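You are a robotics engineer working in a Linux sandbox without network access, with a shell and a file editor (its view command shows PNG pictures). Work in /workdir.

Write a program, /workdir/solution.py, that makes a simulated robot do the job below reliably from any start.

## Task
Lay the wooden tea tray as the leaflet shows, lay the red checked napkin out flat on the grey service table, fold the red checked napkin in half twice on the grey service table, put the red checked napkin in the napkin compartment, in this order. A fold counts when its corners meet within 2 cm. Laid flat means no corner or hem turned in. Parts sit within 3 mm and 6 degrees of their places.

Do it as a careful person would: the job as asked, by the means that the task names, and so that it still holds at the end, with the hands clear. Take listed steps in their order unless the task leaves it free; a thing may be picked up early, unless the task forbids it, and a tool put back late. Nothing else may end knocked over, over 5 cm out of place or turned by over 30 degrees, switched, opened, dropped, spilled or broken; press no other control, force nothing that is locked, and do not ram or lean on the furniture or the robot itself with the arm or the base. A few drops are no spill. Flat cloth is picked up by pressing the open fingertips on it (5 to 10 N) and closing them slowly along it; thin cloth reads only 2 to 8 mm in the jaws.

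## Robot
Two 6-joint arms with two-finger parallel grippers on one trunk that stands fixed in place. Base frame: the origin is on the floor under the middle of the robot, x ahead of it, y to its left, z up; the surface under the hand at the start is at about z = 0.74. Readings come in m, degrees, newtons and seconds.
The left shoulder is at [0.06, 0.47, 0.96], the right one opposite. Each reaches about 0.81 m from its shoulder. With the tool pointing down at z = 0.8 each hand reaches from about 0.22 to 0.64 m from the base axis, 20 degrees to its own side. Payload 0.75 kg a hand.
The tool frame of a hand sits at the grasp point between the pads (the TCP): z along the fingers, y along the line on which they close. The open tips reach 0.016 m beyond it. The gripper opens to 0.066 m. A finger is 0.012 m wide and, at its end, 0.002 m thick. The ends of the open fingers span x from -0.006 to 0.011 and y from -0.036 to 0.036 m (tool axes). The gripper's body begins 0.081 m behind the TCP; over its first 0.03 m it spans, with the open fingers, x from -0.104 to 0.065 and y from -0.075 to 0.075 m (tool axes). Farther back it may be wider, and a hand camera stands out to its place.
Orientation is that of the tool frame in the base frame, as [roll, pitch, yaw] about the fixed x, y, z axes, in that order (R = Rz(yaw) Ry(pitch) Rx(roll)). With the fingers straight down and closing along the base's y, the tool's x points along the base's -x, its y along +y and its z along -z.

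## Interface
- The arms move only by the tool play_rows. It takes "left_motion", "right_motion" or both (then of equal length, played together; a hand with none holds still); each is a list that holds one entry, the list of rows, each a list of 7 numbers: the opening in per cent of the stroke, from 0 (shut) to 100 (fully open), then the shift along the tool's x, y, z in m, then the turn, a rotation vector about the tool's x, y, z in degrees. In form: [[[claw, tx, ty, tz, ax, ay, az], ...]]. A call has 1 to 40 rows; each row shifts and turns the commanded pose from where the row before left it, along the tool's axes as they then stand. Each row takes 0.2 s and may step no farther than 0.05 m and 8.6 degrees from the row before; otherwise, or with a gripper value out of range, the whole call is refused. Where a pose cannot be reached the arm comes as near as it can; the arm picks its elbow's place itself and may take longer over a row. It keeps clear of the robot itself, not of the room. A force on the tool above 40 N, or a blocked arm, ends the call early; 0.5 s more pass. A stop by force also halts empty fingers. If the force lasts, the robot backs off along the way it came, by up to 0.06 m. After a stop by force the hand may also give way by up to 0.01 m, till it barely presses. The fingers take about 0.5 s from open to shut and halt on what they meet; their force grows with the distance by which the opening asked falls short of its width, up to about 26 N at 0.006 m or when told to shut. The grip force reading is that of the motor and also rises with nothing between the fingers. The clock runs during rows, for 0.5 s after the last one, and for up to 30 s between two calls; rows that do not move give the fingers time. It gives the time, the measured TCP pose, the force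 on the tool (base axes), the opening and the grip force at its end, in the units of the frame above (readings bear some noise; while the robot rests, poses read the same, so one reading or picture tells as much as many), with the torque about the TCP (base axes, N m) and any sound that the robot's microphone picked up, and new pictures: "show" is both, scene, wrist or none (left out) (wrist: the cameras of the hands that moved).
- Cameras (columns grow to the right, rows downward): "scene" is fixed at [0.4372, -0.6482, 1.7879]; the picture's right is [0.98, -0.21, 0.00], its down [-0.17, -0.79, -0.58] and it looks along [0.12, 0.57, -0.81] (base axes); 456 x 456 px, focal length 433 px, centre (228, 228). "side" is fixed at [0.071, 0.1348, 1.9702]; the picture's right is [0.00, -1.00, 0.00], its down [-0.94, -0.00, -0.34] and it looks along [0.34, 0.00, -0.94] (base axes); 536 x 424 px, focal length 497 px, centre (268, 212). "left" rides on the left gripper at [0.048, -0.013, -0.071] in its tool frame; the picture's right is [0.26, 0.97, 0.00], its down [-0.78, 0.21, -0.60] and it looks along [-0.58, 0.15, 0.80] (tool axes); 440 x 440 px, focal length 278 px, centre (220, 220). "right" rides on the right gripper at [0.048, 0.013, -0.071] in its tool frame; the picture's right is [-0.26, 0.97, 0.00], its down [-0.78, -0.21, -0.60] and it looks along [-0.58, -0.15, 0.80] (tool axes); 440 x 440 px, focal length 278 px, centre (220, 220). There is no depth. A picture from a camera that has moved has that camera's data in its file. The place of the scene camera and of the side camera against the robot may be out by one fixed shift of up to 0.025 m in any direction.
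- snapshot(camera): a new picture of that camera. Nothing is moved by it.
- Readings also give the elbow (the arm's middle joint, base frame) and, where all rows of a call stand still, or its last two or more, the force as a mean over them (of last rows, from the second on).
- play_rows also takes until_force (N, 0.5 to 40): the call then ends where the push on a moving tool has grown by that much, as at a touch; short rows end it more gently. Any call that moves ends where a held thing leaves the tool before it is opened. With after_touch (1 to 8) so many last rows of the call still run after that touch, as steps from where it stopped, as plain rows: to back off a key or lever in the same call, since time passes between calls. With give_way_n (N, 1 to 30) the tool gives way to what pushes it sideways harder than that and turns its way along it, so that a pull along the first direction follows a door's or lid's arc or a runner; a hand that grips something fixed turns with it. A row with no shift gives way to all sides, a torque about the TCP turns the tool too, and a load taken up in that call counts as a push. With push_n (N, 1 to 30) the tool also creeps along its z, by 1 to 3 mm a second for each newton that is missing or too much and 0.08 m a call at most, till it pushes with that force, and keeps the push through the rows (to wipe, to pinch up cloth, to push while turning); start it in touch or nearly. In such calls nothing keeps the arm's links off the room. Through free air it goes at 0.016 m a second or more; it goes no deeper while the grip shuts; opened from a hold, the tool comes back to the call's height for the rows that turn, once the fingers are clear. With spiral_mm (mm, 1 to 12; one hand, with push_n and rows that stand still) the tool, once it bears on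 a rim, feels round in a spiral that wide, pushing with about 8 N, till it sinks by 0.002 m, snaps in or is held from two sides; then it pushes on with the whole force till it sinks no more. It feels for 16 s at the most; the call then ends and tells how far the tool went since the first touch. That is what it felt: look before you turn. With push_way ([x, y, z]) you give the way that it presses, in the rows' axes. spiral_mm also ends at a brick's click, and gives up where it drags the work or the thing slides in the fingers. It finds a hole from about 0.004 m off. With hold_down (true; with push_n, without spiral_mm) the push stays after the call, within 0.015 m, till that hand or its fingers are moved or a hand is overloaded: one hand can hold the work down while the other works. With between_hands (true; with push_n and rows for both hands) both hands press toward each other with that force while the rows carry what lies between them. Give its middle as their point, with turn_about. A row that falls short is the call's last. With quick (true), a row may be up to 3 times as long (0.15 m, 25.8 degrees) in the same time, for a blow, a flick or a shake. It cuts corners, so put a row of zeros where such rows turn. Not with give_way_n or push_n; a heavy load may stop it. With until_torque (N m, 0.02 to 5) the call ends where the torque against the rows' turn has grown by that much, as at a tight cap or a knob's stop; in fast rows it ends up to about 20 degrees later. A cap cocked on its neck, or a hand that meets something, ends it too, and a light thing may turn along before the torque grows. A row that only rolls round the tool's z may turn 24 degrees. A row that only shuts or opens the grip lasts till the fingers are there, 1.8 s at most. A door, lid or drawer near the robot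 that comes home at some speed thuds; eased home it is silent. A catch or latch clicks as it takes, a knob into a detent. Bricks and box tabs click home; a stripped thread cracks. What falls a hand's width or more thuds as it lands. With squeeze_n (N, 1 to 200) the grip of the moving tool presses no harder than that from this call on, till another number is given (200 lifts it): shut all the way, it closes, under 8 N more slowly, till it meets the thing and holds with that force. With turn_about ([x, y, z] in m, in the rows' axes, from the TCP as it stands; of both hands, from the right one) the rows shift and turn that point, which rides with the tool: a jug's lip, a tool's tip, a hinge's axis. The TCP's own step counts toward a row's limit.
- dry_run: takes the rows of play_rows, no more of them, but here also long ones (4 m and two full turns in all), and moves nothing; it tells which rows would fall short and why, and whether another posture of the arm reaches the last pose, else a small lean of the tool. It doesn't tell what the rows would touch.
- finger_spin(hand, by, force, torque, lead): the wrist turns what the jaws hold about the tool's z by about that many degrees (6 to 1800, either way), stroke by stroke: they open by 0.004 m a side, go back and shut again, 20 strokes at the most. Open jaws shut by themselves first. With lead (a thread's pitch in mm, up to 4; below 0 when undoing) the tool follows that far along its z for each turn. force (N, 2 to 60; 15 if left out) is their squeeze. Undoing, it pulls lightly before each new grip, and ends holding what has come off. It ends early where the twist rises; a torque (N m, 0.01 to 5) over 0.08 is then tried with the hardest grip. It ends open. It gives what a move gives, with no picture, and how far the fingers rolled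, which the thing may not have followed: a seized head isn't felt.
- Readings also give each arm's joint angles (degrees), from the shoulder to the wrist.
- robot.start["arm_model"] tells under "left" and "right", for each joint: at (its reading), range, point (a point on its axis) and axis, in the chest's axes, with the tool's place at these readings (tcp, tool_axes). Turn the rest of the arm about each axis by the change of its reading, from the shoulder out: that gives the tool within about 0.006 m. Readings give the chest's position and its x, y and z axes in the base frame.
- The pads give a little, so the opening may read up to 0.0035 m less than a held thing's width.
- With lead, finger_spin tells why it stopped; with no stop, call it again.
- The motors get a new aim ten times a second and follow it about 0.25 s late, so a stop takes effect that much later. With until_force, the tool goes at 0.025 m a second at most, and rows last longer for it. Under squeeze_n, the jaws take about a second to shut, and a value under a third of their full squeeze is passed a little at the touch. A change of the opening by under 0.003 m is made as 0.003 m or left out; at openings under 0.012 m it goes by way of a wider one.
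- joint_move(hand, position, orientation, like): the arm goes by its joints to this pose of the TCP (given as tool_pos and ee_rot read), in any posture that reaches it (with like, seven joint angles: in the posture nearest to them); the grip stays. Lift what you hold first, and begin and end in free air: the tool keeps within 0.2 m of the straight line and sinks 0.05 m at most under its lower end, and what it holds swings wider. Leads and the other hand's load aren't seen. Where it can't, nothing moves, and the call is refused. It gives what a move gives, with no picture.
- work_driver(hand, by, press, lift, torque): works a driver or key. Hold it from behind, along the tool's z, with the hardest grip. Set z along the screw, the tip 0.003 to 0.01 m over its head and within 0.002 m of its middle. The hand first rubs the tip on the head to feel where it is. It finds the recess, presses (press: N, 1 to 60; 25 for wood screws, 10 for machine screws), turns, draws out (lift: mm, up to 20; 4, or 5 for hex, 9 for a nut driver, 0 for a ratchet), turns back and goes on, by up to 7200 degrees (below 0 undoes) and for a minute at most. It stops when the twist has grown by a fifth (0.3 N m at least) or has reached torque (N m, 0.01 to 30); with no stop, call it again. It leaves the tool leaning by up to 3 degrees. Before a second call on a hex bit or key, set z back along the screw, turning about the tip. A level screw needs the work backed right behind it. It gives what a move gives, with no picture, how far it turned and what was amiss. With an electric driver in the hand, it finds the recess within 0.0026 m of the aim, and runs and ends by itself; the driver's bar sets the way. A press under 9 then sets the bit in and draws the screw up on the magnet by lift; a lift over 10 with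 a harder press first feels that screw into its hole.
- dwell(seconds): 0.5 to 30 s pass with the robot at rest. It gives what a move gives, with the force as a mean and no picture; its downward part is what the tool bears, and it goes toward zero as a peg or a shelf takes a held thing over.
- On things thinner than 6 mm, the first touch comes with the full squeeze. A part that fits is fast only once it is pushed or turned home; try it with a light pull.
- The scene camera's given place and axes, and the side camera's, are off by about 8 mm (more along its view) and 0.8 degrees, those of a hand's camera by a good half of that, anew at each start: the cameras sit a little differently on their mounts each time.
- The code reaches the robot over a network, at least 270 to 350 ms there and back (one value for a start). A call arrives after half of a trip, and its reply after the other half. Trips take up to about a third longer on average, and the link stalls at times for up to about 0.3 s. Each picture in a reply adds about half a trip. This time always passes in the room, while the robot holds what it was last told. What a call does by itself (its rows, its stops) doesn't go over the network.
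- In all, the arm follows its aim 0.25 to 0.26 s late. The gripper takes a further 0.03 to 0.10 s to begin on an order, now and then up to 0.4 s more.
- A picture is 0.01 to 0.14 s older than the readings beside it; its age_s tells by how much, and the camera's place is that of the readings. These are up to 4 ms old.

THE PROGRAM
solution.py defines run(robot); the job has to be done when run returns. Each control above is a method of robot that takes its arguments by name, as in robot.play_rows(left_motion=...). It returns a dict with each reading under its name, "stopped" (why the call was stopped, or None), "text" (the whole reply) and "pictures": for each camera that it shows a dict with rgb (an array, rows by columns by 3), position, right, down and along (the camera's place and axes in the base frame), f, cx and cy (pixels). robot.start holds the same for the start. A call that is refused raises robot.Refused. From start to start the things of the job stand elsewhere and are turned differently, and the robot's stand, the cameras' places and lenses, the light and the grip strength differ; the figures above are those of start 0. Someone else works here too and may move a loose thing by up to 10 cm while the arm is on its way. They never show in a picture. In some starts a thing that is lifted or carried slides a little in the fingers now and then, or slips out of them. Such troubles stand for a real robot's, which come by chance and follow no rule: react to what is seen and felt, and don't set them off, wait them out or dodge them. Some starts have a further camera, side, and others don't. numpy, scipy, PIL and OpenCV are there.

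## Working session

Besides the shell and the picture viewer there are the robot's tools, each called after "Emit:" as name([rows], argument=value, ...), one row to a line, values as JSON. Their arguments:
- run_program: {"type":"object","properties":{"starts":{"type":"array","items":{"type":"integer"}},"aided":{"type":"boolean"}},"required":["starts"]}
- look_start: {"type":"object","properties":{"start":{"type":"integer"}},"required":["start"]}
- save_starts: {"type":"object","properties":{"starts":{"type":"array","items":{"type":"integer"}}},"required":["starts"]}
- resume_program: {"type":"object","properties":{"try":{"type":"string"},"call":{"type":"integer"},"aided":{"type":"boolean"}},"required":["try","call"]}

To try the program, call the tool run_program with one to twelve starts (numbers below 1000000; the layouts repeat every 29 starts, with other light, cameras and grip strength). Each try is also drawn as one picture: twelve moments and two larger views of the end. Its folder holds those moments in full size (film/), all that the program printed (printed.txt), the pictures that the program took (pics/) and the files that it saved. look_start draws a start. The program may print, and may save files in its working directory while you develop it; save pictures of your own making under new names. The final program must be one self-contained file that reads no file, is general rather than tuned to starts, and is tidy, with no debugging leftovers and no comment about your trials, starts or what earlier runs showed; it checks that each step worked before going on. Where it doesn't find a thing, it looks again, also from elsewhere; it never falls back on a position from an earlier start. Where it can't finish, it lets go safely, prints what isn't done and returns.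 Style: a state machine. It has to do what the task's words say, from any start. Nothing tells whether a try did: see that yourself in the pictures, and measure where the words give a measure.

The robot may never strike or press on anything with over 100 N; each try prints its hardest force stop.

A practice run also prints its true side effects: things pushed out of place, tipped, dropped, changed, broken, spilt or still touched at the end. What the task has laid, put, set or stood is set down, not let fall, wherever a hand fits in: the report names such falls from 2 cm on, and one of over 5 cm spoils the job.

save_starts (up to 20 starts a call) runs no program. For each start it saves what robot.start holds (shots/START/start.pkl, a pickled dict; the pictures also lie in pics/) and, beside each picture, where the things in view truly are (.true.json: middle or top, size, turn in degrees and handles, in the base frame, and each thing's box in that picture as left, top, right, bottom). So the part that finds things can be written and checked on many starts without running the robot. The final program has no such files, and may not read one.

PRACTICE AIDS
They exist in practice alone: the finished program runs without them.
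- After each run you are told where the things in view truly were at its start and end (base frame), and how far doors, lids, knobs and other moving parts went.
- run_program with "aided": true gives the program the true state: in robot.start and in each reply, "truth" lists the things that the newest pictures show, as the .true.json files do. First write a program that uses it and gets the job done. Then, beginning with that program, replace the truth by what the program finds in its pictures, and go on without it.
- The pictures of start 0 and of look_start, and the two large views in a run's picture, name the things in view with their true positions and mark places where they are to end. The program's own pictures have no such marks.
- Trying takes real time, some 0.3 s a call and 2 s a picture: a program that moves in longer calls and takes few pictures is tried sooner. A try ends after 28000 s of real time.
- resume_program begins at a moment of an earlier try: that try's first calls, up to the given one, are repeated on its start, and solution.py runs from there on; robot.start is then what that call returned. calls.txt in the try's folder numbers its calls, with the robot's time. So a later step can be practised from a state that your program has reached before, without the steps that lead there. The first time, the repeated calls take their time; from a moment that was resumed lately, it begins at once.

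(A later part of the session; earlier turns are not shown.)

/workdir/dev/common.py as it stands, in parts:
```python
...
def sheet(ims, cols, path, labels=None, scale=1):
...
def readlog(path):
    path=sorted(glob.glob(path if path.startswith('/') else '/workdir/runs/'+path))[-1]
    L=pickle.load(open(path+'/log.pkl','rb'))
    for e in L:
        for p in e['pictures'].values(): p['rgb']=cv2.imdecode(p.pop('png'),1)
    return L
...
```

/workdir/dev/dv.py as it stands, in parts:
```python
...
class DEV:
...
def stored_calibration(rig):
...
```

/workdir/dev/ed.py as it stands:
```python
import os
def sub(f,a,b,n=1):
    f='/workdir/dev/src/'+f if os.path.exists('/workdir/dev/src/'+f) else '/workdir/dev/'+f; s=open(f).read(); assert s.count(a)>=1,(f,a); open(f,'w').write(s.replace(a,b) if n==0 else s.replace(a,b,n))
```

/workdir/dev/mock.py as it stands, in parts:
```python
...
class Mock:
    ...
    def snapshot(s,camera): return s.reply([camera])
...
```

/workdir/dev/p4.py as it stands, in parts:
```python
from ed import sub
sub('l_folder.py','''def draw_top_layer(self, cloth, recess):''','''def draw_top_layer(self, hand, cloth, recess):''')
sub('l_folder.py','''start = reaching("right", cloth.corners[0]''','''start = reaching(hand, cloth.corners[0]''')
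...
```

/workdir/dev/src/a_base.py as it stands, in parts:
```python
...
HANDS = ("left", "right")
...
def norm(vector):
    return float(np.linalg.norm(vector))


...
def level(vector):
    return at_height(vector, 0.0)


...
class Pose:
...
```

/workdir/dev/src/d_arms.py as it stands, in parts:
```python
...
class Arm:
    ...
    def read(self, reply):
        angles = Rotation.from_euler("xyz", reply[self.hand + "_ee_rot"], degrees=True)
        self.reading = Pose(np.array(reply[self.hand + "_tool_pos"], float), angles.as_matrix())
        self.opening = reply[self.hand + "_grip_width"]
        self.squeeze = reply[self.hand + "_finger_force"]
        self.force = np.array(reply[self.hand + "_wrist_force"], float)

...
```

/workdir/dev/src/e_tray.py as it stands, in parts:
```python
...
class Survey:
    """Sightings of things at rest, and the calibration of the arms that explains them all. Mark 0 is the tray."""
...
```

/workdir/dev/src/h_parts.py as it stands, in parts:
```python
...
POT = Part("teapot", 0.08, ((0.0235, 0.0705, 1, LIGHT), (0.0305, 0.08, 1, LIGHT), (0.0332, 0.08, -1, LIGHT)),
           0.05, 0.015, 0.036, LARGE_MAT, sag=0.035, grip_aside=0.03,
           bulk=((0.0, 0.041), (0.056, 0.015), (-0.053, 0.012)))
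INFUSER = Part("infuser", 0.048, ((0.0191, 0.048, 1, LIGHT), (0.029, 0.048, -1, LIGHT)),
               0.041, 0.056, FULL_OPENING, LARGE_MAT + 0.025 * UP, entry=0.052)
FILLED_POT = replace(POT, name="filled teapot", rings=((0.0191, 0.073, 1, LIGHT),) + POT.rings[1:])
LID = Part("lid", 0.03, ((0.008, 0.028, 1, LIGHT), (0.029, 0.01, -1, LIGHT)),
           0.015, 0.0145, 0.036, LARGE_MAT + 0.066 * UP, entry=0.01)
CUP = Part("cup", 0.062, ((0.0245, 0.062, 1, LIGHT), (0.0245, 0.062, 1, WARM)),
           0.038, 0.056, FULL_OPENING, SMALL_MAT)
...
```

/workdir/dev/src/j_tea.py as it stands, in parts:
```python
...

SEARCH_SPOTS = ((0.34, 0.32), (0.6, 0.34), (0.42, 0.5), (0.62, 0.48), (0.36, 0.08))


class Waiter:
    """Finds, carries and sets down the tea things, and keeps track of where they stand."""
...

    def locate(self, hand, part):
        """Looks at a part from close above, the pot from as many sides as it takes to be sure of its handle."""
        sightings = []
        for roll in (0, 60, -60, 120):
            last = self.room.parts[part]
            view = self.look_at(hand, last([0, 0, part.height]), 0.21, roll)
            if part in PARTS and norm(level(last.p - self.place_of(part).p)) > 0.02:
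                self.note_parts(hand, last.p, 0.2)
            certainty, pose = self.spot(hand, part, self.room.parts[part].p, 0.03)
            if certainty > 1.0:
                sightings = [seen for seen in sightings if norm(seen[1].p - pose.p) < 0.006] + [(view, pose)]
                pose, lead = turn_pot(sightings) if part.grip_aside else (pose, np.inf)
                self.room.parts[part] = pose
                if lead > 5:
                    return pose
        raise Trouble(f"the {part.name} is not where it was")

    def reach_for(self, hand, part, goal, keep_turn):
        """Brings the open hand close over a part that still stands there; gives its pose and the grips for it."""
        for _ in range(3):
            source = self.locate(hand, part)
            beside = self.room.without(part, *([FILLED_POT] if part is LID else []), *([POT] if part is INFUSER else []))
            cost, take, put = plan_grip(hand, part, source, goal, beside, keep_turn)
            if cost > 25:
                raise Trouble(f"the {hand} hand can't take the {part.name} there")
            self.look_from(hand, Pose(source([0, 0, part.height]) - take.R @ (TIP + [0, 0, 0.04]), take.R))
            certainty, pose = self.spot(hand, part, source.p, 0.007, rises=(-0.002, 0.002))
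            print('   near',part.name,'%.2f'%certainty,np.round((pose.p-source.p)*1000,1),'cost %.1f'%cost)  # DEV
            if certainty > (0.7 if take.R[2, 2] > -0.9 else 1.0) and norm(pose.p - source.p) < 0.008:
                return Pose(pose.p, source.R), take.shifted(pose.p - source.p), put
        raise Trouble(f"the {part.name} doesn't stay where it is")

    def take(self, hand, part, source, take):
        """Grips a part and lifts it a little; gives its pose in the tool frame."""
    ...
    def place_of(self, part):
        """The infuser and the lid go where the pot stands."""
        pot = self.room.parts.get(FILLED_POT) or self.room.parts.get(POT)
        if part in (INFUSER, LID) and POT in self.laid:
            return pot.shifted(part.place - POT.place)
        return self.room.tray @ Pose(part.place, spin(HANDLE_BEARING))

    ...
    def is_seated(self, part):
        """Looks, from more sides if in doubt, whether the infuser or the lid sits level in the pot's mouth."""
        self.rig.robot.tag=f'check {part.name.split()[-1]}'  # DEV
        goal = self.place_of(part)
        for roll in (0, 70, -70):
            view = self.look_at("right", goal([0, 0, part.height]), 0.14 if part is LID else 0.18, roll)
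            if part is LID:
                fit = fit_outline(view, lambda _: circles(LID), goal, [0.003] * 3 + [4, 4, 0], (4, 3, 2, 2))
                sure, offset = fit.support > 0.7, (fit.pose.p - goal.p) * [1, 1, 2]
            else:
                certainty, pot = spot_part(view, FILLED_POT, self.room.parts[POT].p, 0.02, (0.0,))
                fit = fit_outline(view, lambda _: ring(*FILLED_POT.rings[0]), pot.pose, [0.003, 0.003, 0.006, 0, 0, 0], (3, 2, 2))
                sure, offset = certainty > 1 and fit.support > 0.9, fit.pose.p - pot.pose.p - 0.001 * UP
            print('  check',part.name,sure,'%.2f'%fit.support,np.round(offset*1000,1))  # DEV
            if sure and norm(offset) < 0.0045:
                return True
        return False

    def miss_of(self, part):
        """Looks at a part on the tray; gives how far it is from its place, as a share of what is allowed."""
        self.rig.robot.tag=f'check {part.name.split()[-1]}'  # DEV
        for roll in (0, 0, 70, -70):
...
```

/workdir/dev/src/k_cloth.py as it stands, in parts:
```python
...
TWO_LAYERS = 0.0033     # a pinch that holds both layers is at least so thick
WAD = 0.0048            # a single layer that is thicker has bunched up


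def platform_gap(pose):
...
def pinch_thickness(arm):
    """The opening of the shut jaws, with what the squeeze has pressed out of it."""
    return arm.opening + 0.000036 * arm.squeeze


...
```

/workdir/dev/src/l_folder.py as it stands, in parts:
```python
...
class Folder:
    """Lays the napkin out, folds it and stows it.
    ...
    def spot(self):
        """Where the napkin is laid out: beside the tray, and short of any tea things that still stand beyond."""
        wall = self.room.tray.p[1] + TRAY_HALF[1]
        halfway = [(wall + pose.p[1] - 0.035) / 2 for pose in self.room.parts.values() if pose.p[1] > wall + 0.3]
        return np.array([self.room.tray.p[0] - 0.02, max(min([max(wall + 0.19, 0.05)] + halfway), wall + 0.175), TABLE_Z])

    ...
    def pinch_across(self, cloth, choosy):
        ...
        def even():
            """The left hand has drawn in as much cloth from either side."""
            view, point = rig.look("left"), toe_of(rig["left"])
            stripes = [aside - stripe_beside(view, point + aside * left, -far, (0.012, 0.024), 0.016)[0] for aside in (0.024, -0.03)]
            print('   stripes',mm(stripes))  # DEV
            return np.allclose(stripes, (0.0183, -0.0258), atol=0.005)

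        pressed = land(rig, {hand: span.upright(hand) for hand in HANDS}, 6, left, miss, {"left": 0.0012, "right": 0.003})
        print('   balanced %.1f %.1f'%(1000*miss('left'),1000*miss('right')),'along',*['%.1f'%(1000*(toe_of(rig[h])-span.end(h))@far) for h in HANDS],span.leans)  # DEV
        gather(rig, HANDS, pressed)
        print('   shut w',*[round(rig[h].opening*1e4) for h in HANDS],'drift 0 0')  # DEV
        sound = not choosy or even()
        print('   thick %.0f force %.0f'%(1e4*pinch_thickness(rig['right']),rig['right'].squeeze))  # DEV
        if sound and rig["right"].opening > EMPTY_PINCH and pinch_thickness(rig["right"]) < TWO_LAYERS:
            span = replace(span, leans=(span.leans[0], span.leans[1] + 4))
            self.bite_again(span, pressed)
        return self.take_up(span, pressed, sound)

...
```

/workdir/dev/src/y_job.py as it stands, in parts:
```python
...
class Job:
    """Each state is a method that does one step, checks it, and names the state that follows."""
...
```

View /workdir/view/a.png

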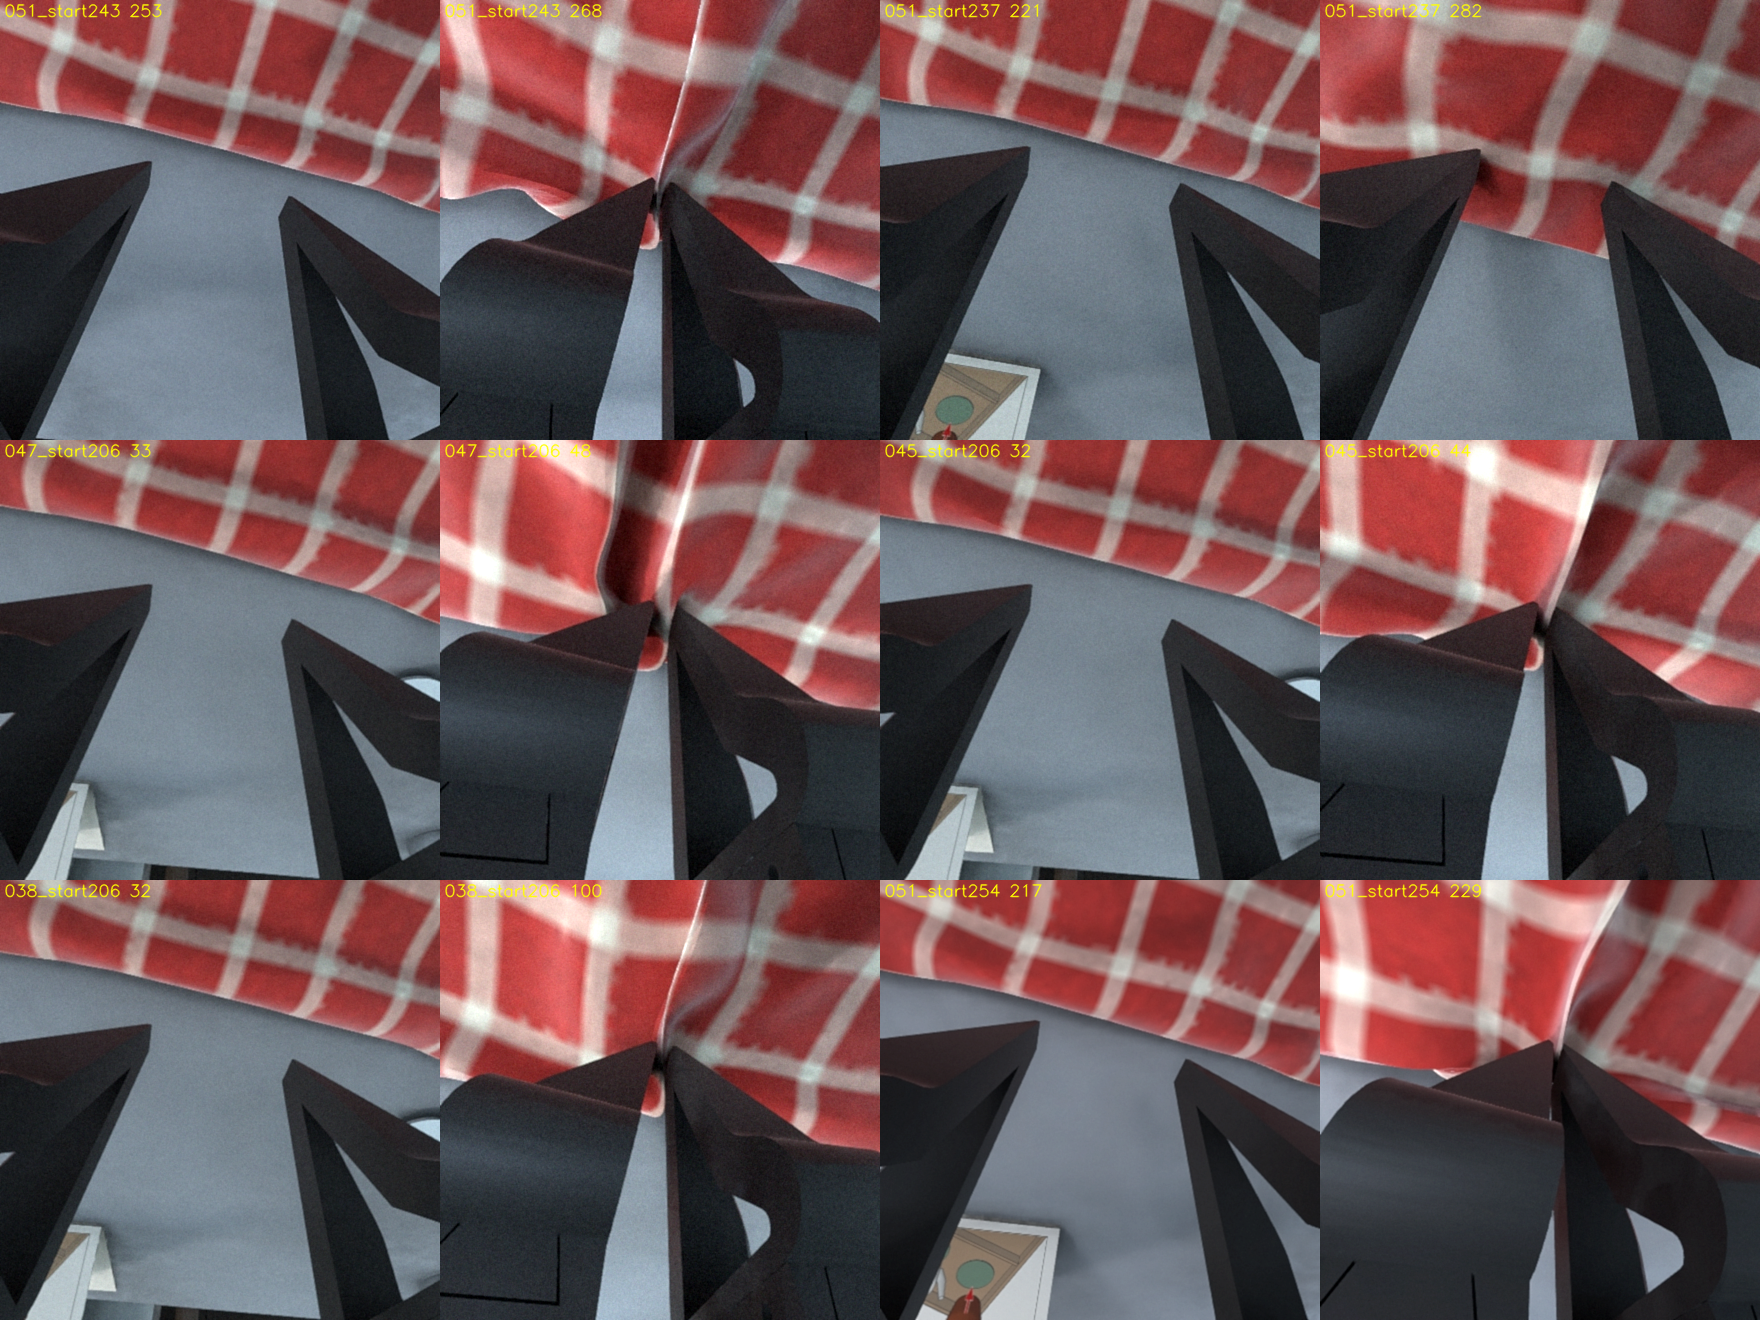

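```bash
cd /workdir/dev; cat build.py; sed -n 60,200p src/h_parts.py; grep -l -i "resume" *.py | head
```

```text
"""build.py [dev [extra.py]] : joins src/*.py into ../solution.py"""
import glob,sys,re
s=''.join(open(f).read() for f in sorted(glob.glob('/workdir/dev/src/*.py')))
if len(sys.argv)>1:
    if len(sys.argv)>2: s+='\n\n'+open(sys.argv[2]).read()
    s+="\n\nimport sys; sys.path.insert(0,'/workdir/dev')\nfrom harness import wrap as hwrap\nnp.set_printoptions(precision=3,suppress=True,linewidth=200)\nrun=hwrap(run)\n"
else: s=''.join(l for l in s.splitlines(True) if '# DEV' not in l)
open('/workdir/solution.py','w').write(s); print(len(s.splitlines()),'lines')


def handle_evidence(view, pose, angles):
    """For each turn of the pot: how well the picture shows a black handle, and a bright spout tip opposite."""
    smooth = np.log(cv2.GaussianBlur(view.rgb.astype(np.float32), (0, 0), 0.8) + 6)
    most, least, around = smooth.max(2), smooth.min(2), heading(np.arange(0.0, 360.0, 30.0))
    scores = []
    for angle in angles:
        tried = Pose(pose.p, pose.R @ spin(angle))
        outline = handle_outline(tried, view)
        outer, inner = (tried(outline.points + gap * outline.across) for gap in (0.0025, -0.002))
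        darker = np.clip((sample(most, view.project(outer)) - sample(most, view.project(inner))) / 0.4, -0.5, 1)
        darker *= view.sees(outer) & view.sees(inner)
        flanks = [darker[side * outline.across[:, 1] > 0].sum() for side in (1, -1)]
        middle, rim = (sample(least, view.project(tried(SPOUT_TIP + r * around))) for r in (0.002, 0.0062))
        shown = view.sees(tried(SPOUT_TIP[None])) & clear_of_body(SPOUT_TIP[None], tried.inverse()(view.camera.p))
        scores.append(min(flanks) + darker.sum() / 4 + 4 * shown[0] * np.clip(np.percentile(middle - rim, 20) / 0.25, 0, 1))
    return np.array(scores)


def turn_pot(sightings, span=180):
    """The pot's pose with its handle where the pictures show it, and how far that turn beats any other.

    Each sighting is a view and the pot's pose in it, all with the same first guess at the turn.
    """
    angles = np.arange(-span, span, 2.0)
    scores = sum(handle_evidence(view, pose, angles) for view, pose in sightings)
    best, pose = np.argmax(scores), sightings[-1][1]
    apart = wrap(angles - angles[best])
    weights = np.maximum(scores - 0.6 * scores[best], 0) * (np.abs(apart) < 9) + 1e-9 * (apart == 0)
    lead = scores[best] - np.max(scores[np.abs(apart) > 15], initial=0.0)
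    return Pose(pose.p, pose.R @ spin(angles[best] + weights @ apart / weights.sum())), lead


def circle_map(view, plan, radius, z, sign, channel):
    """For each foot position on a plan: how well the picture shows one circle there, and the share of it in view."""
    pixels = view.project(plan.points + z * UP)
    clear = cv2.erode((sample(view.clear, pixels) > 0.99).astype(np.float32), np.ones((3, 3), np.uint8))
    slope = np.stack(np.gradient(sample(view.channels[channel], pixels)), -1)
    slope *= (clear / np.sqrt(np.sum(slope ** 2, -1) + 0.03 ** 2))[..., None]
    half = int(radius / plan.cell) + 3
    offsets = np.moveaxis(np.mgrid[-half:half + 1, -half:half + 1], 0, -1).astype(float)
    band = np.exp(-0.5 * ((np.linalg.norm(offsets, axis=-1) - radius / plan.cell) / 0.6) ** 2)
    kernel = sign * unit(offsets) * (band / band.sum())[..., None]
    return (sum(cv2.filter2D(slope[..., k], -1, kernel[..., k], borderType=cv2.BORDER_CONSTANT) for k in (0, 1)),
            cv2.filter2D(clear, -1, band / band.sum(), borderType=cv2.BORDER_CONSTANT))


def fit_part(view, part, start, tilt=0.0):
    """Refines a part's pose in one picture."""
    reach = max(0.003 * view.f / norm(view.camera.p - start.p), 2.5)
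    return fit_outline(view, lambda _: circles(part), start, [0.006, 0.006, 0.005, tilt, tilt, 0],
                       (reach, 0.6 * reach, 2, 2))


def colour_fits(view, part, pose):
    """Whether a find has the part's colour inside its first circle and on the rim round it: clay, or grey."""
    radius, z = part.rings[0][:2]
    points = pose(np.concatenate([ring(share * radius, z, 1).points for share in (0.8, 1.06)]))
    pixels = view.project(points[view.sees(points)])
    red, green = (sample(view.rgb[..., k].astype(float), pixels) + 8 for k in (0, 1))
    return len(pixels) > 0 and (np.percentile(red / green, 25) > 1.35) == (part is CUP)


def spot_part(view, part, near, span, rises=(-0.01, -0.005, 0.0, 0.005, 0.01)):
    """Seeks a part that stands upright round a point; gives how sure the find is (over 1: sure) and its fit."""
    best = (-np.inf, None)
    for rise in rises:
        centre = view.on_plane(view.project(near + part.rings[0][1] * UP), near[2] + part.rings[0][1] + rise)
        plan = Plan(centre[:2] - span - 0.04, centre[:2] + span + 0.04, 0.0016, near[2] + rise)
        maps = [circle_map(view, plan, *circle) for circle in part.rings[:2]]
        shares = [found / np.maximum(seen, 0.6) for found, seen in maps]
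        score = (np.mean(shares, 0) + np.min(shares, 0)) / 2 - (np.abs(plan.points - centre)[..., :2].max(-1) > span)
        cell = np.unravel_index(np.argmax(score), score.shape)
        if score[cell] > best[0]:
            best = score[cell], Pose(plan.at(cell))
    fit = fit_part(view, part, best[1])
    return (best[0] + fit.support * min(fit.seen / 0.6, 1)) / 1.1 * colour_fits(view, part, fit.pose), fit
```

```bash
cd /workdir/dev; python3 - <<'E'
from ed import sub
sub('j_tea.py','''SEARCH_SPOTS = ((0.34, 0.32), (0.6, 0.34), (0.42, 0.5), (0.62, 0.48), (0.36, 0.08))
''','''SEARCH_SPOTS = ((0.34, 0.32), (0.6, 0.34), (0.42, 0.5), (0.62, 0.48), (0.36, 0.08))
FAIRLY_SURE = 0.7       # has to do for a part that is seen aslant, or that sits askew on the pot
''')
sub('j_tea.py','''    def locate(self, hand, part):
''','''    def is_on_pot(self, part):
        return part in (INFUSER, LID) and norm(level(self.room.parts[part].p - self.place_of(part).p)) < 0.02

    def locate(self, hand, part):
''')
sub('j_tea.py','''            if certainty > 1.0:
                sightings =''','''            if certainty > (FAIRLY_SURE if self.is_on_pot(part) else 1.0):
                sightings =''')
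sub('j_tea.py','''            if certainty > (0.7 if take.R[2, 2] > -0.9 else 1.0) and norm(pose.p - source.p) < 0.008:
''','''            needed = FAIRLY_SURE if take.R[2, 2] > -0.9 or self.is_on_pot(part) else 1.0
            if certainty > needed and norm(pose.p - source.p) < 0.008:
''')
sub('j_tea.py','''            if sure and norm(offset) < 0.0045:
                return True
        return False
''','''            if sure and norm(offset) < 0.0045:
                return True
        certainty, pose = self.spot("right", part, goal.p, 0.01)
        if certainty > FAIRLY_SURE:
            self.room.parts.setdefault(part, pose)
        return False
''')
sub('l_folder.py','''        sound = not choosy or even()
''','''        sound = not choosy or (all(pinch_thickness(rig[hand]) < DOUBLE_WAD[hand] for hand in HANDS) and even())
''')
sub('k_cloth.py','''WAD = 0.0048            # a single layer that is thicker has bunched up
''','''WAD = 0.0048            # a single layer that is thicker has bunched up
DOUBLE_WAD = {"left": 0.0048, "right": 0.0065}      # the same for the crease, and for the two loose edges
''')
E
cat > r52.py <<'E'
exec(open('/workdir/dev/dv.py').read())
DEV.verbose=True
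_run=run
def run(robot):
    for h in HANDS:
        if h not in robot.start['pictures']: robot.start['pictures'][h]=robot.snapshot(camera=h)['pictures'][h]
    return _run(robot)
def begin(job):
    tray=stored_calibration(job.rig); S=Survey(job.rig); S.marks=[tray]; job.waiter=Waiter(S); job.folder=Folder(job.rig,job.waiter.room); W=job.waiter
    W.room.parts[FILLED_POT]=W.place_of(FILLED_POT); W.laid=[POT,INFUSER,FILLED_POT]; W.room.parts[CUP]=Pose(np.array([.333,.457,.74]))
    job.cloth=1
    return 'check_part'
DEV.begin=staticmethod(begin)
Job.hand_over=lambda self:'done'
E
python3 build.py dev r52.py; cat harness.py | head -60; grep -n "^18[4-8]" ../runs/051_start233/calls.txt | cut -c1-150
```

```text
2107 lines
"""Development only: records every reply of the robot."""
import pickle, time, sys, traceback, numpy as np, cv2
class Rec:
    def __init__(s,robot):
        s._r=robot; s.truth={}; s.fresh={}; s.start=robot.start; s.Refused=robot.Refused; s.log=[]; s.tag='start'; s.n=0; s.last=robot.start
        s._add('start',{},robot.start,0)
    def _add(s,name,kw,r,dt):
        e={k:v for k,v in r.items() if k!='pictures'}
        e['pictures']={c:dict({k:v for k,v in p.items() if k!='rgb'},png=cv2.imencode('.png',p['rgb'],[cv2.IMWRITE_PNG_COMPRESSION,1])[1]) for c,p in r.get('pictures',{}).items()}
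        e.update(call=name,kw=kw,tag=s.tag,real=dt,n=s.n)
        if name=='snapshot':
            for k,v in s.last.items():
                if k not in e: e[k]=v
        else: s.last={k:v for k,v in r.items() if k not in('pictures','truth')}
        if 'truth' in r: s.truth={**s.truth,**{t['name']:t for t in r['truth']}}; s.fresh={t['name']:t for t in r['truth']}
        s.log.append(e)
    def note(s,**kw): s.log[-1].setdefault('notes',{}).update(kw)
    def __getattr__(s,name):
        f=getattr(s._r,name)
        def g(**kw):
            t=time.time(); r=f(**kw); s.n+=1; s._add(name,kw,r,time.time()-t); return r
        return g
    def save(s): pickle.dump(s.log,open('log.pkl','wb'))
def wrap(fn):
    def run(robot):
        r=Rec(robot); out=sys.stdout; f=open('out.txt','w'); sys.stdout=f; t=time.time()
        try: fn(r)
        except Exception: traceback.print_exc(file=f); traceback.print_exc(file=out)
        finally:
            sys.stdout=out; f.close(); r.save()
            L=open('out.txt').read().strip().split('\n'); print(L[-1][:200],'| real %.0f'%(time.time()-t))
    return run
184:184 393.0 s play_rows
185:185 394.3 s play_rows
186:186 397.8 s play_rows
187:187 402.7 s play_rows
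188:188 406.2 s play_rows
```

Emit:
resume_program(try="051_start233", call=184, aided=true)

```text
start 233: the program ran to its end; ended at 861 s after 251 calls; force stops 0; side effects: none; picture: runs/052_start233/film.png
truly, at the start (base frame, m): small steel teapot middle [0.582, 0.383, 0.78], turned -118.0 degrees; tea infuser middle [0.389, 0.274, 0.764], turned -2.0 degrees; teapot lid middle [0.504, 0.215, 0.755], turned 153.0 degrees; clay cup middle [0.333, 0.457, 0.771], turned 33.0 degrees; red checked napkin middle [0.413, 0.005, 0.74], its own corners [[0.242, 0.167, 0.741], [0.253, -0.156, 0.741], [0.576, -0.151, 0.741], [0.565, 0.172, 0.741]], 100% lying open; grey service table top [0.57, 0.04, 0.74], turned -90.0 degrees; napkin compartment top [0.369, -0.305, 0.746], turned -90.0 degrees; wooden tea tray middle [0.438, -0.305, 0.753], turned -90.0 degrees; tea tray leaflet middle [0.753, -0.142, 0.873], turned -94.0 degrees
truly, at the end (base frame, m): small steel teapot middle [0.533, -0.346, 0.788], turned -86.0 degrees; tea infuser middle [0.533, -0.342, 0.797], turned -79.0 degrees; teapot lid middle [0.542, -0.34, 0.837], turned 117.0 degrees; clay cup middle [0.333, 0.457, 0.771], turned 33.0 degrees; red checked napkin middle [0.413, 0.005, 0.74], its own corners [[0.242, 0.167, 0.741], [0.253, -0.156, 0.741], [0.576, -0.151, 0.741], [0.565, 0.172, 0.741]], 100% lying open; grey service table top [0.57, 0.04, 0.74], turned -90.0 degrees; napkin compartment top [0.369, -0.305, 0.746], turned -90.0 degrees; wooden tea tray middle [0.438, -0.305, 0.753], turned -90.0 degrees
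Not done: lay the tea tray; lay the napkin out flat; fold the napkin twice; put the napkin in its compartment | real 420
```

```bash
cd /workdir/dev; cut -c1-170 ../runs/052_start233/out.txt | head -70; python3 - <<'E'
from common import *
L=readlog('052_start233')
ims=[];lab=[]
for e in L:
    t={t['name']:t for t in e.get('truth',[])}
    if 'right' in e['pictures'] and len(ims)<12 and e['n']>3:
        im=e['pictures']['right']['rgb']; ims.append(np.clip(im*(110/max(im.mean(),40))**.7,0,255).astype(np.uint8)); lab.append(f"{e['n']} {e['tag']}")
    if e['n']<32: print(e['n'],e['tag'],e['right_tool_pos'],e['right_wrist_force'],e['right_grip_width'],e['stopped'],*[(t[n]['centre'],t[n].get('tilt')) for n in ('teapot lid','small steel teapot') if n in t])
sheet(ims[:12],4,'/workdir/view/a.png',lab[:12])
E
```

```text
STATE check_part t 393 n 2
  check lid False 0.47 [-0.2  1.   2.3]
  check lid False 0.57 [ 0.7  2.3 -3.4]
  check lid False 0.47 [-0.8  0.   2.5]
STATE next_part t 404 n 5
STATE place_part t 404 n 5
   near lid 1.03 [-1.5 -0.7  2.2] cost 0.1
   take [ 1.3 -0.3  1.6] None
   held w14.4 0.74 0.51 [1.1 0.6 3.2] [ 0.2  0.2 -0. ]
   low [-1.2 -1.9 18.7]
   low [ 1.   1.2 16.3]
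   low [-0.   1.8 13.2]
   low [ 0.1  1.7 13. ]
   low [ 0.2  1.4 12.9]
   low [ 0.7  1.3 12.3]
   low [ 0.8  1.1 12.2]
   low [ 0.9  1.  12.1]
   set [ 0.9  1.  12.1] [ 0.3  1.7 15.3]
STATE check_part t 434 n 25
  check lid False 0.42 [-1.5 -2.2 -3.4]
  check lid False 0.54 [-1.9 -0.6 -4.7]
  check lid False 0.33 [-0.9 -0.1 -0.3]
STATE next_part t 444 n 28
STATE place_part t 444 n 28
   near lid 1.40 [-0.6 -0.1  2.7] cost 0.1
   take [0.4 0.3 0.8] None
   held w14.4 0.82 0.52 [0.1 0.1 0.5] [-0.  -0.3 -0. ]
   low [ 1.1 -0.8 20.3]
   low [ 1.6  0.4 14.7]
   low [-1.2 -0.9 10.4]
   low [ 0.1 -0.2 14.3]
   set [ 0.1 -0.2 14.3] [-3.7 -1.7 -0.5]
STATE check_part t 466 n 42
  check lid False 0.29 [ 0.9 -0.1  6.4]
  check lid False 0.31 [-1.1 -0.6 -6.8]
  check lid False 0.34 [-0.9  1.5  0.5]
STATE next_part t 476 n 45
STATE place_part t 476 n 45
   near lid 1.38 [-0.7 -0.1  2.6] cost 0.1
   take [-0.5  0.8 -0.3] None
   held w14.4 0.79 0.52 [ 0.  -0.   0.2] [-0.2 -0.   0. ]
   low [-1.5  0.2 19.5]
   low [ 1.5  1.1 15.4]
   low [-0.5 -0.9 11.2]
   low [-0.2 -0.7 12.5]
   low [ 1.8  0.9 12.3]
   low [-0.8  0.3  9.2]
   low [-0.3 -1.2 10.4]
   low [ 1.4  1.5 10.6]
   set [ 1.4  1.5 10.6] [-3.4 -0.8  0. ]
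STATE check_part t 503 n 63
  check lid False 0.20 [1.1 0.2 0.8]
  check lid False 0.29 [0.7 0.8 0.4]
  check lid False 0.36 [-1.3  0.2 -1.3]
STATE next_part t 512 n 66
STATE place_part t 512 n 66
   near lid 1.39 [-1.   0.1  2.2] cost 0.1
   take [ 0.8 -0.8  0.4] None
   held w14.2 0.80 0.51 [-0.1 -0.1  0.8] [-0.4 -0.1  0. ]
   low [ 0.4 -0.4 19.4]
   low [ 1.1  1.3 17. ]
   low [ 0.2 -1.4 12.3]
   low [-1.  -0.4 11.4]
   low [-0.9  0.  10.7]
   low [ 0.5  0.6 10.4]
   low [-0.7  0.9 10.4]
   low [ 0.4 -1.  10. ]
   set [ 0.4 -1.  10. ] [-3.9 -1.   0.8]
STATE check_part t 542 n 86
  check lid False 0.38 [ 0.2 -2.7  4.7]
0 start [0.544, -0.3365, 0.8937] [1.6, -0.3, -2.5] 0.0308 None ([0.541, -0.341, 0.833], 9) ([0.54, -0.343, 0.788], 0)
1 start [0.544, -0.3365, 0.8937] [1.6, -0.3, -2.5] 0.0308 None ([0.541, -0.341, 0.833], 9) ([0.54, -0.343, 0.788], 0)
2 start [0.544, -0.3365, 0.8937] [1.6, -0.3, -2.5] 0.0308 None ([0.541, -0.341, 0.833], 9) ([0.54, -0.343, 0.788], 0)
3 check lid [0.5416, -0.3371, 0.9089] [4.4, 0.8, -1.2] 0.066 None ([0.541, -0.341, 0.833], 9) ([0.54, -0.343, 0.788], 0)
4 check lid [0.539, -0.3362, 0.9021] [-1.2, 0.1, 0.4] 0.066 None ([0.541, -0.341, 0.833], 9) ([0.54, -0.343, 0.788], 0)
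5 check lid [0.5442, -0.3382, 0.9021] [-1.4, 0.0, 0.6] 0.066 None ([0.541, -0.341, 0.833], 9) ([0.54, -0.343, 0.788], 0)
6 right lid reach [0.514, -0.3359, 0.9607] [5.4, 1.3, 0.3] 0.066 None ([0.541, -0.341, 0.833], 9) ([0.54, -0.343, 0.788], 0)
7 right lid reach [0.5469, -0.3374, 0.8977] [-5.0, -1.6, -0.3] 0.066 None ([0.541, -0.341, 0.833], 9) ([0.54, -0.343, 0.788], 0)
8 right lid take [0.5452, -0.3384, 0.8679] [-0.1, 0.2, 1.8] 0.0358 None ([0.541, -0.341, 0.833], 9) ([0.54, -0.343, 0.788], 0)
9 right lid take [0.5438, -0.3386, 0.8616] [-2.7, -0.6, 1.6] 0.0358 None ([0.541, -0.341, 0.833], 9) ([0.54, -0.343, 0.788], 0)
10 right lid take [0.5452, -0.3374, 0.8657] [1.1, 0.9, -1.9] 0.0358 None ([0.541, -0.341, 0.833], 9) ([0.54, -0.343, 0.788], 0)
11 right lid take [0.5458, -0.3387, 0.8428] [-0.6, -0.1, 4.9] 0.0358 None ([0.541, -0.34, 0.829], 0) ([0.54, -0.343, 0.788], 0)
12 right lid take [0.5459, -0.3386, 0.8426] [-4.4, -1.5, 5.3] 0.0358 None ([0.541, -0.34, 0.829], 0) ([0.54, -0.343, 0.788], 0)
13 right lid take [0.5468, -0.3368, 0.8442] [-4.3, -0.3, 6.8] 0.0202 None ([0.543, -0.342, 0.829], 0) ([0.542, -0.344, 0.788], 0)
14 right lid take [0.5472, -0.3366, 0.8445] [-2.4, -0.3, 7.4] 0.0144 None ([0.543, -0.34, 0.829], 0) ([0.542, -0.344, 0.788], 0)
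15 right lid take [0.5414, -0.3395, 0.8512] [1.9, 0.6, -2.7] 0.0144 None ([0.537, -0.343, 0.835], 1) ([0.538, -0.345, 0.788], 0)
16 right lid set [0.5438, -0.339, 0.8627] [0.4, -0.6, -2.9] 0.014 None ([0.54, -0.343, 0.841], 1) ([0.538, -0.345, 0.788], 0)
17 right lid set [0.546, -0.3359, 0.8603] [-4.0, -1.5, -0.1] 0.014 None ([0.542, -0.34, 0.839], 1) ([0.538, -0.345, 0.788], 0)
18 right lid set [0.545, -0.3354, 0.8572] [0.8, 1.2, 2.4] 0.014 None ([0.541, -0.339, 0.836], 1) ([0.538, -0.345, 0.788], 0)
19 right lid set [0.5451, -0.3355, 0.857] [-0.9, 0.9, 5.6] 0.014 None ([0.541, -0.339, 0.836], 1) ([0.538, -0.345, 0.788], 0)
20 right lid set [0.5452, -0.3357, 0.8569] [0.5, 1.3, 6.0] 0.014 None ([0.541, -0.339, 0.836], 0) ([0.538, -0.345, 0.788], 0)
21 right lid set [0.5457, -0.3359, 0.8563] [-0.3, 1.0, 12.7] 0.014 None ([0.541, -0.339, 0.836], 1) ([0.538, -0.345, 0.788], 0)
22 right lid set [0.5458, -0.3361, 0.8562] [-1.9, 0.9, 12.0] 0.014 None ([0.541, -0.34, 0.836], 1) ([0.538, -0.345, 0.788], 0)
23 right lid set [0.5459, -0.3362, 0.8561] [0.3, 1.7, 15.3] 0.014 None ([0.541, -0.34, 0.836], 1) ([0.538, -0.345, 0.788], 0)
24 right lid set [0.5451, -0.3364, 0.8567] [-2.4, -1.7, -0.3] 0.03 None ([0.537, -0.343, 0.829], 0) ([0.538, -0.345, 0.788], 0)
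25 right lid set [0.5422, -0.3437, 0.8791] [1.2, 0.2, -2.5] 0.03 None ([0.537, -0.343, 0.829], 0) ([0.538, -0.345, 0.788], 0)
26 check lid [0.5401, -0.3365, 0.9019] [2.7, -0.6, -3.3] 0.066 None ([0.537, -0.343, 0.829], 0) ([0.538, -0.345, 0.788], 0)
27 check lid [0.5387, -0.337, 0.9005] [5.8, 2.0, -0.9] 0.066 None ([0.537, -0.343, 0.829], 0) ([0.538, -0.345, 0.788], 0)
28 check lid [0.5436, -0.3378, 0.9022] [-2.3, 0.8, 0.3] 0.066 None ([0.537, -0.343, 0.829], 0) ([0.538, -0.345, 0.788], 0)
29 right lid reach [0.5135, -0.3367, 0.9636] [3.6, 0.2, -0.7] 0.066 None ([0.537, -0.343, 0.829], 0) ([0.538, -0.345, 0.788], 0)
30 right lid reach [0.5413, -0.3394, 0.8982] [-4.2, -1.3, -0.3] 0.066 None ([0.537, -0.343, 0.829], 0) ([0.538, -0.345, 0.788], 0)
31 right lid take [0.5413, -0.3403, 0.8719] [0.3, 0.7, 1.9] 0.036 None ([0.537, -0.343, 0.829], 0) ([0.538, -0.345, 0.788], 0)
```

View /workdir/view/a.png

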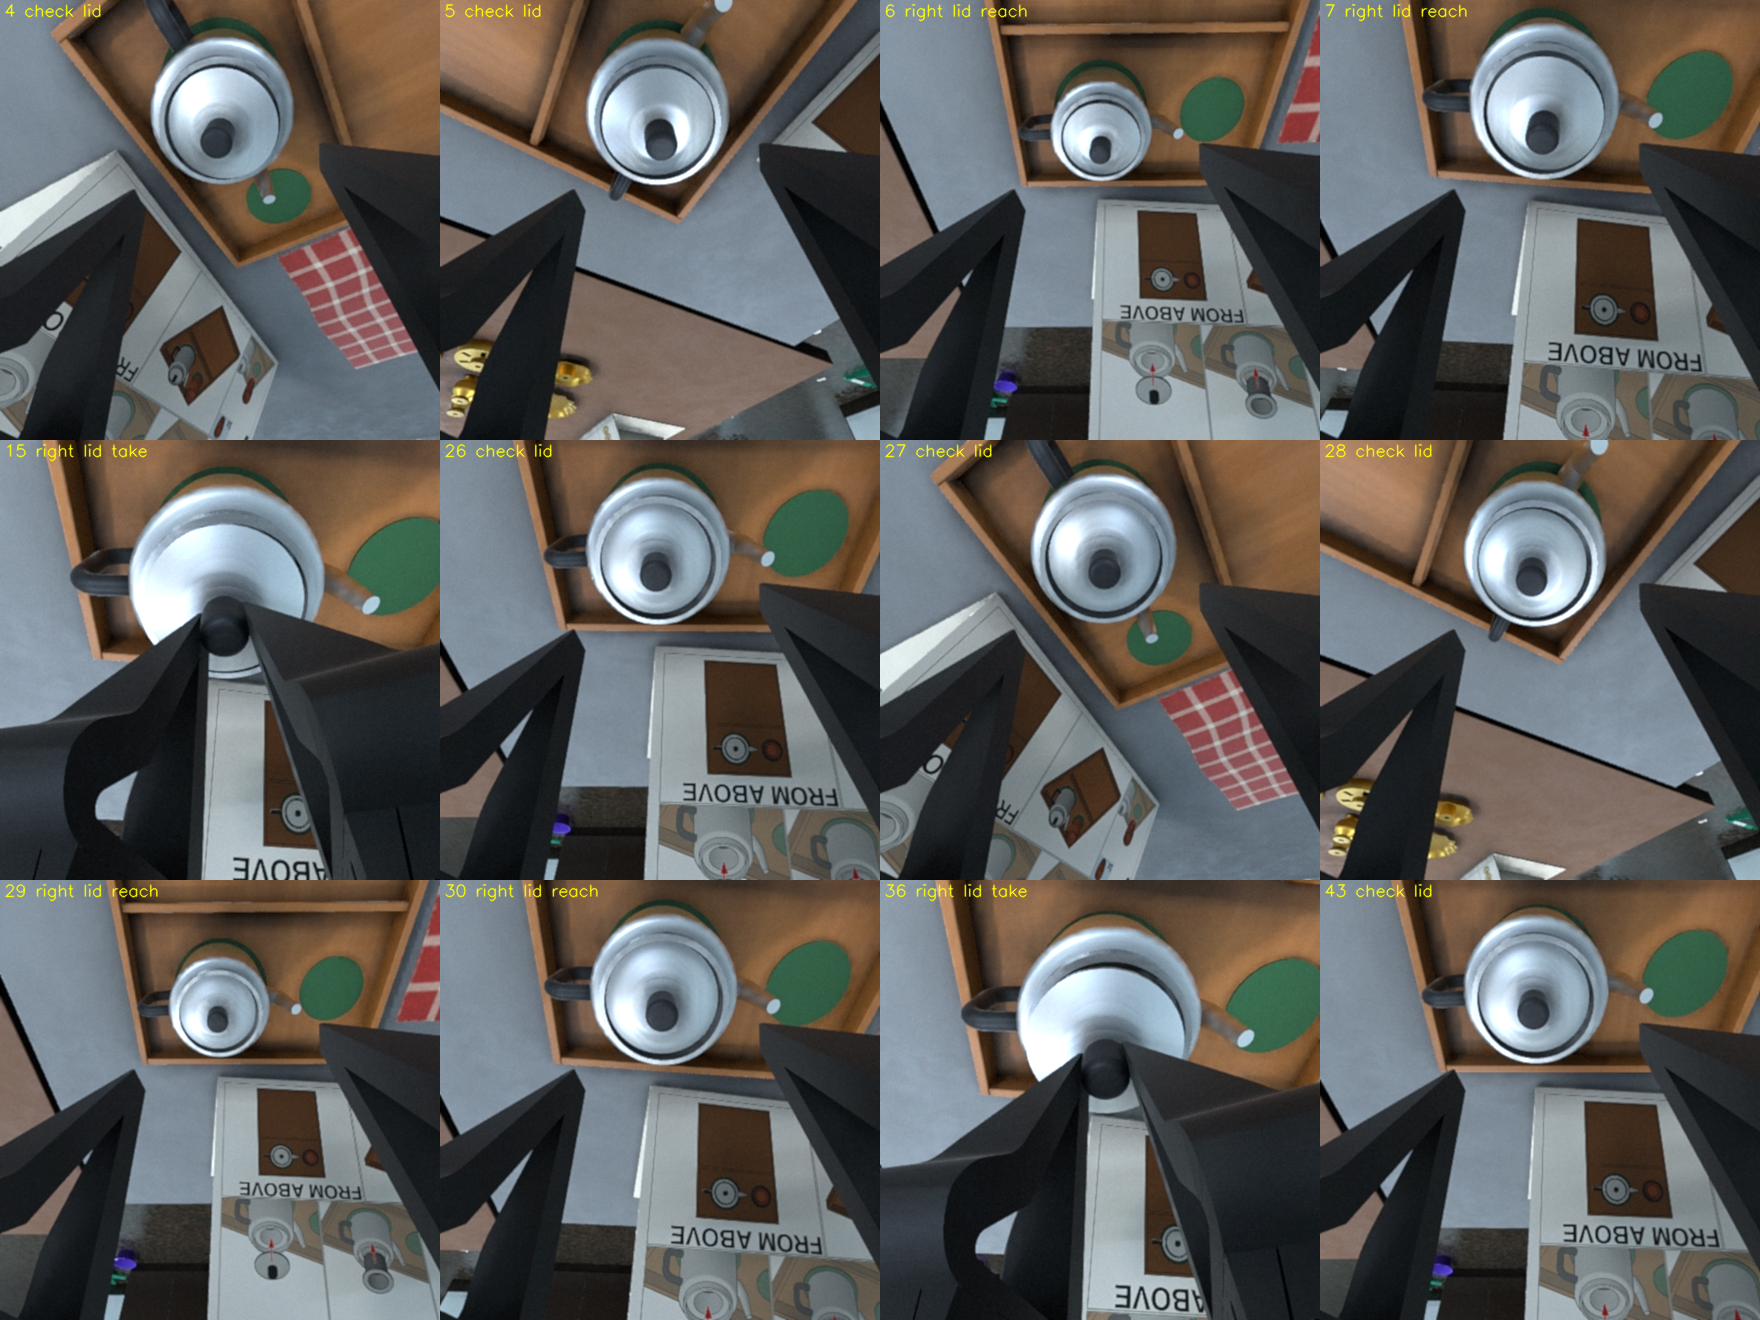

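```bash
cd /workdir/dev; grep -h "check lid" ../runs/0[23][0-9]_start*/out.txt ../runs/051_start2[3-5][0-24-9]/out.txt 2>/dev/null | awk '{print $3,$4}' | sort | uniq -c | tr '\n' ';'; echo; grep -c "check lid" ../runs/051_start*/out.txt | tr '\n' ' '; grep -h "check infuser" ../runs/051_start*/out.txt
```

```text
      1 1.24 [2.6;      1 1.36 [2.6;      1 1.46 [-1.6;      1 1.49 [;      1 1.50 [-0.9;      1 1.51 [-0.5;      1 1.51 [0.3;      1 1.51 [0.6;      1 1.53 [-0.4;      1 1.53 [0.2;      1 1.53 [1.4;      1 1.57 [2.8;      1 1.58 [-1.1;      1 1.58 [3.3;      1 1.61 [;      2 1.62 [;      1 1.62 [-0.4;     11 1.64 [;      1 1.64 [-0.;      1 1.64 [-0.1;      1 1.64 [0.;      3 1.64 [0.1;      1 1.64 [0.6;      1 1.65 [-0.3;      1 1.65 [0.2;      1 1.65 [0.5;      1 True 0.97;      5 True 0.98;      3 True 0.99;
../runs/051_start232/out.txt:0 ../runs/051_start233/out.txt:18 ../runs/051_start234/out.txt:1 ../runs/051_start237/out.txt:1 ../runs/051_start240/out.txt:1 ../runs/051_start243/out.txt:1 ../runs/051_start248/out.txt:1 ../runs/051_start251/out.txt:1 ../runs/051_start252/out.txt:1 ../runs/051_start254/out.txt:1 ../runs/051_start256/out.txt:1 ../runs/051_start258/out.txt:1   check infuser True 1.00 [ 1.1 -0.2 -1.1]
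  check infuser True 1.00 [0.6 0.3 0.7]
  check infuser True 1.00 [0.3 0.3 0.8]
  check infuser True 1.00 [ 0.2  0.6 -0.1]
  check infuser True 1.00 [-2.5 -0.3  1.5]
  check infuser True 1.00 [-0.4  0.4  1.7]
  check infuser True 1.00 [-0.8 -1.   0.8]
  check infuser True 1.00 [-0.5  1.3  0.5]
  check infuser True 1.00 [ 0.1 -0.3 -1.1]
  check infuser True 1.00 [ 0.7 -0.2  0.1]
  check infuser True 1.00 [-1.2  0.8 -0. ]
```

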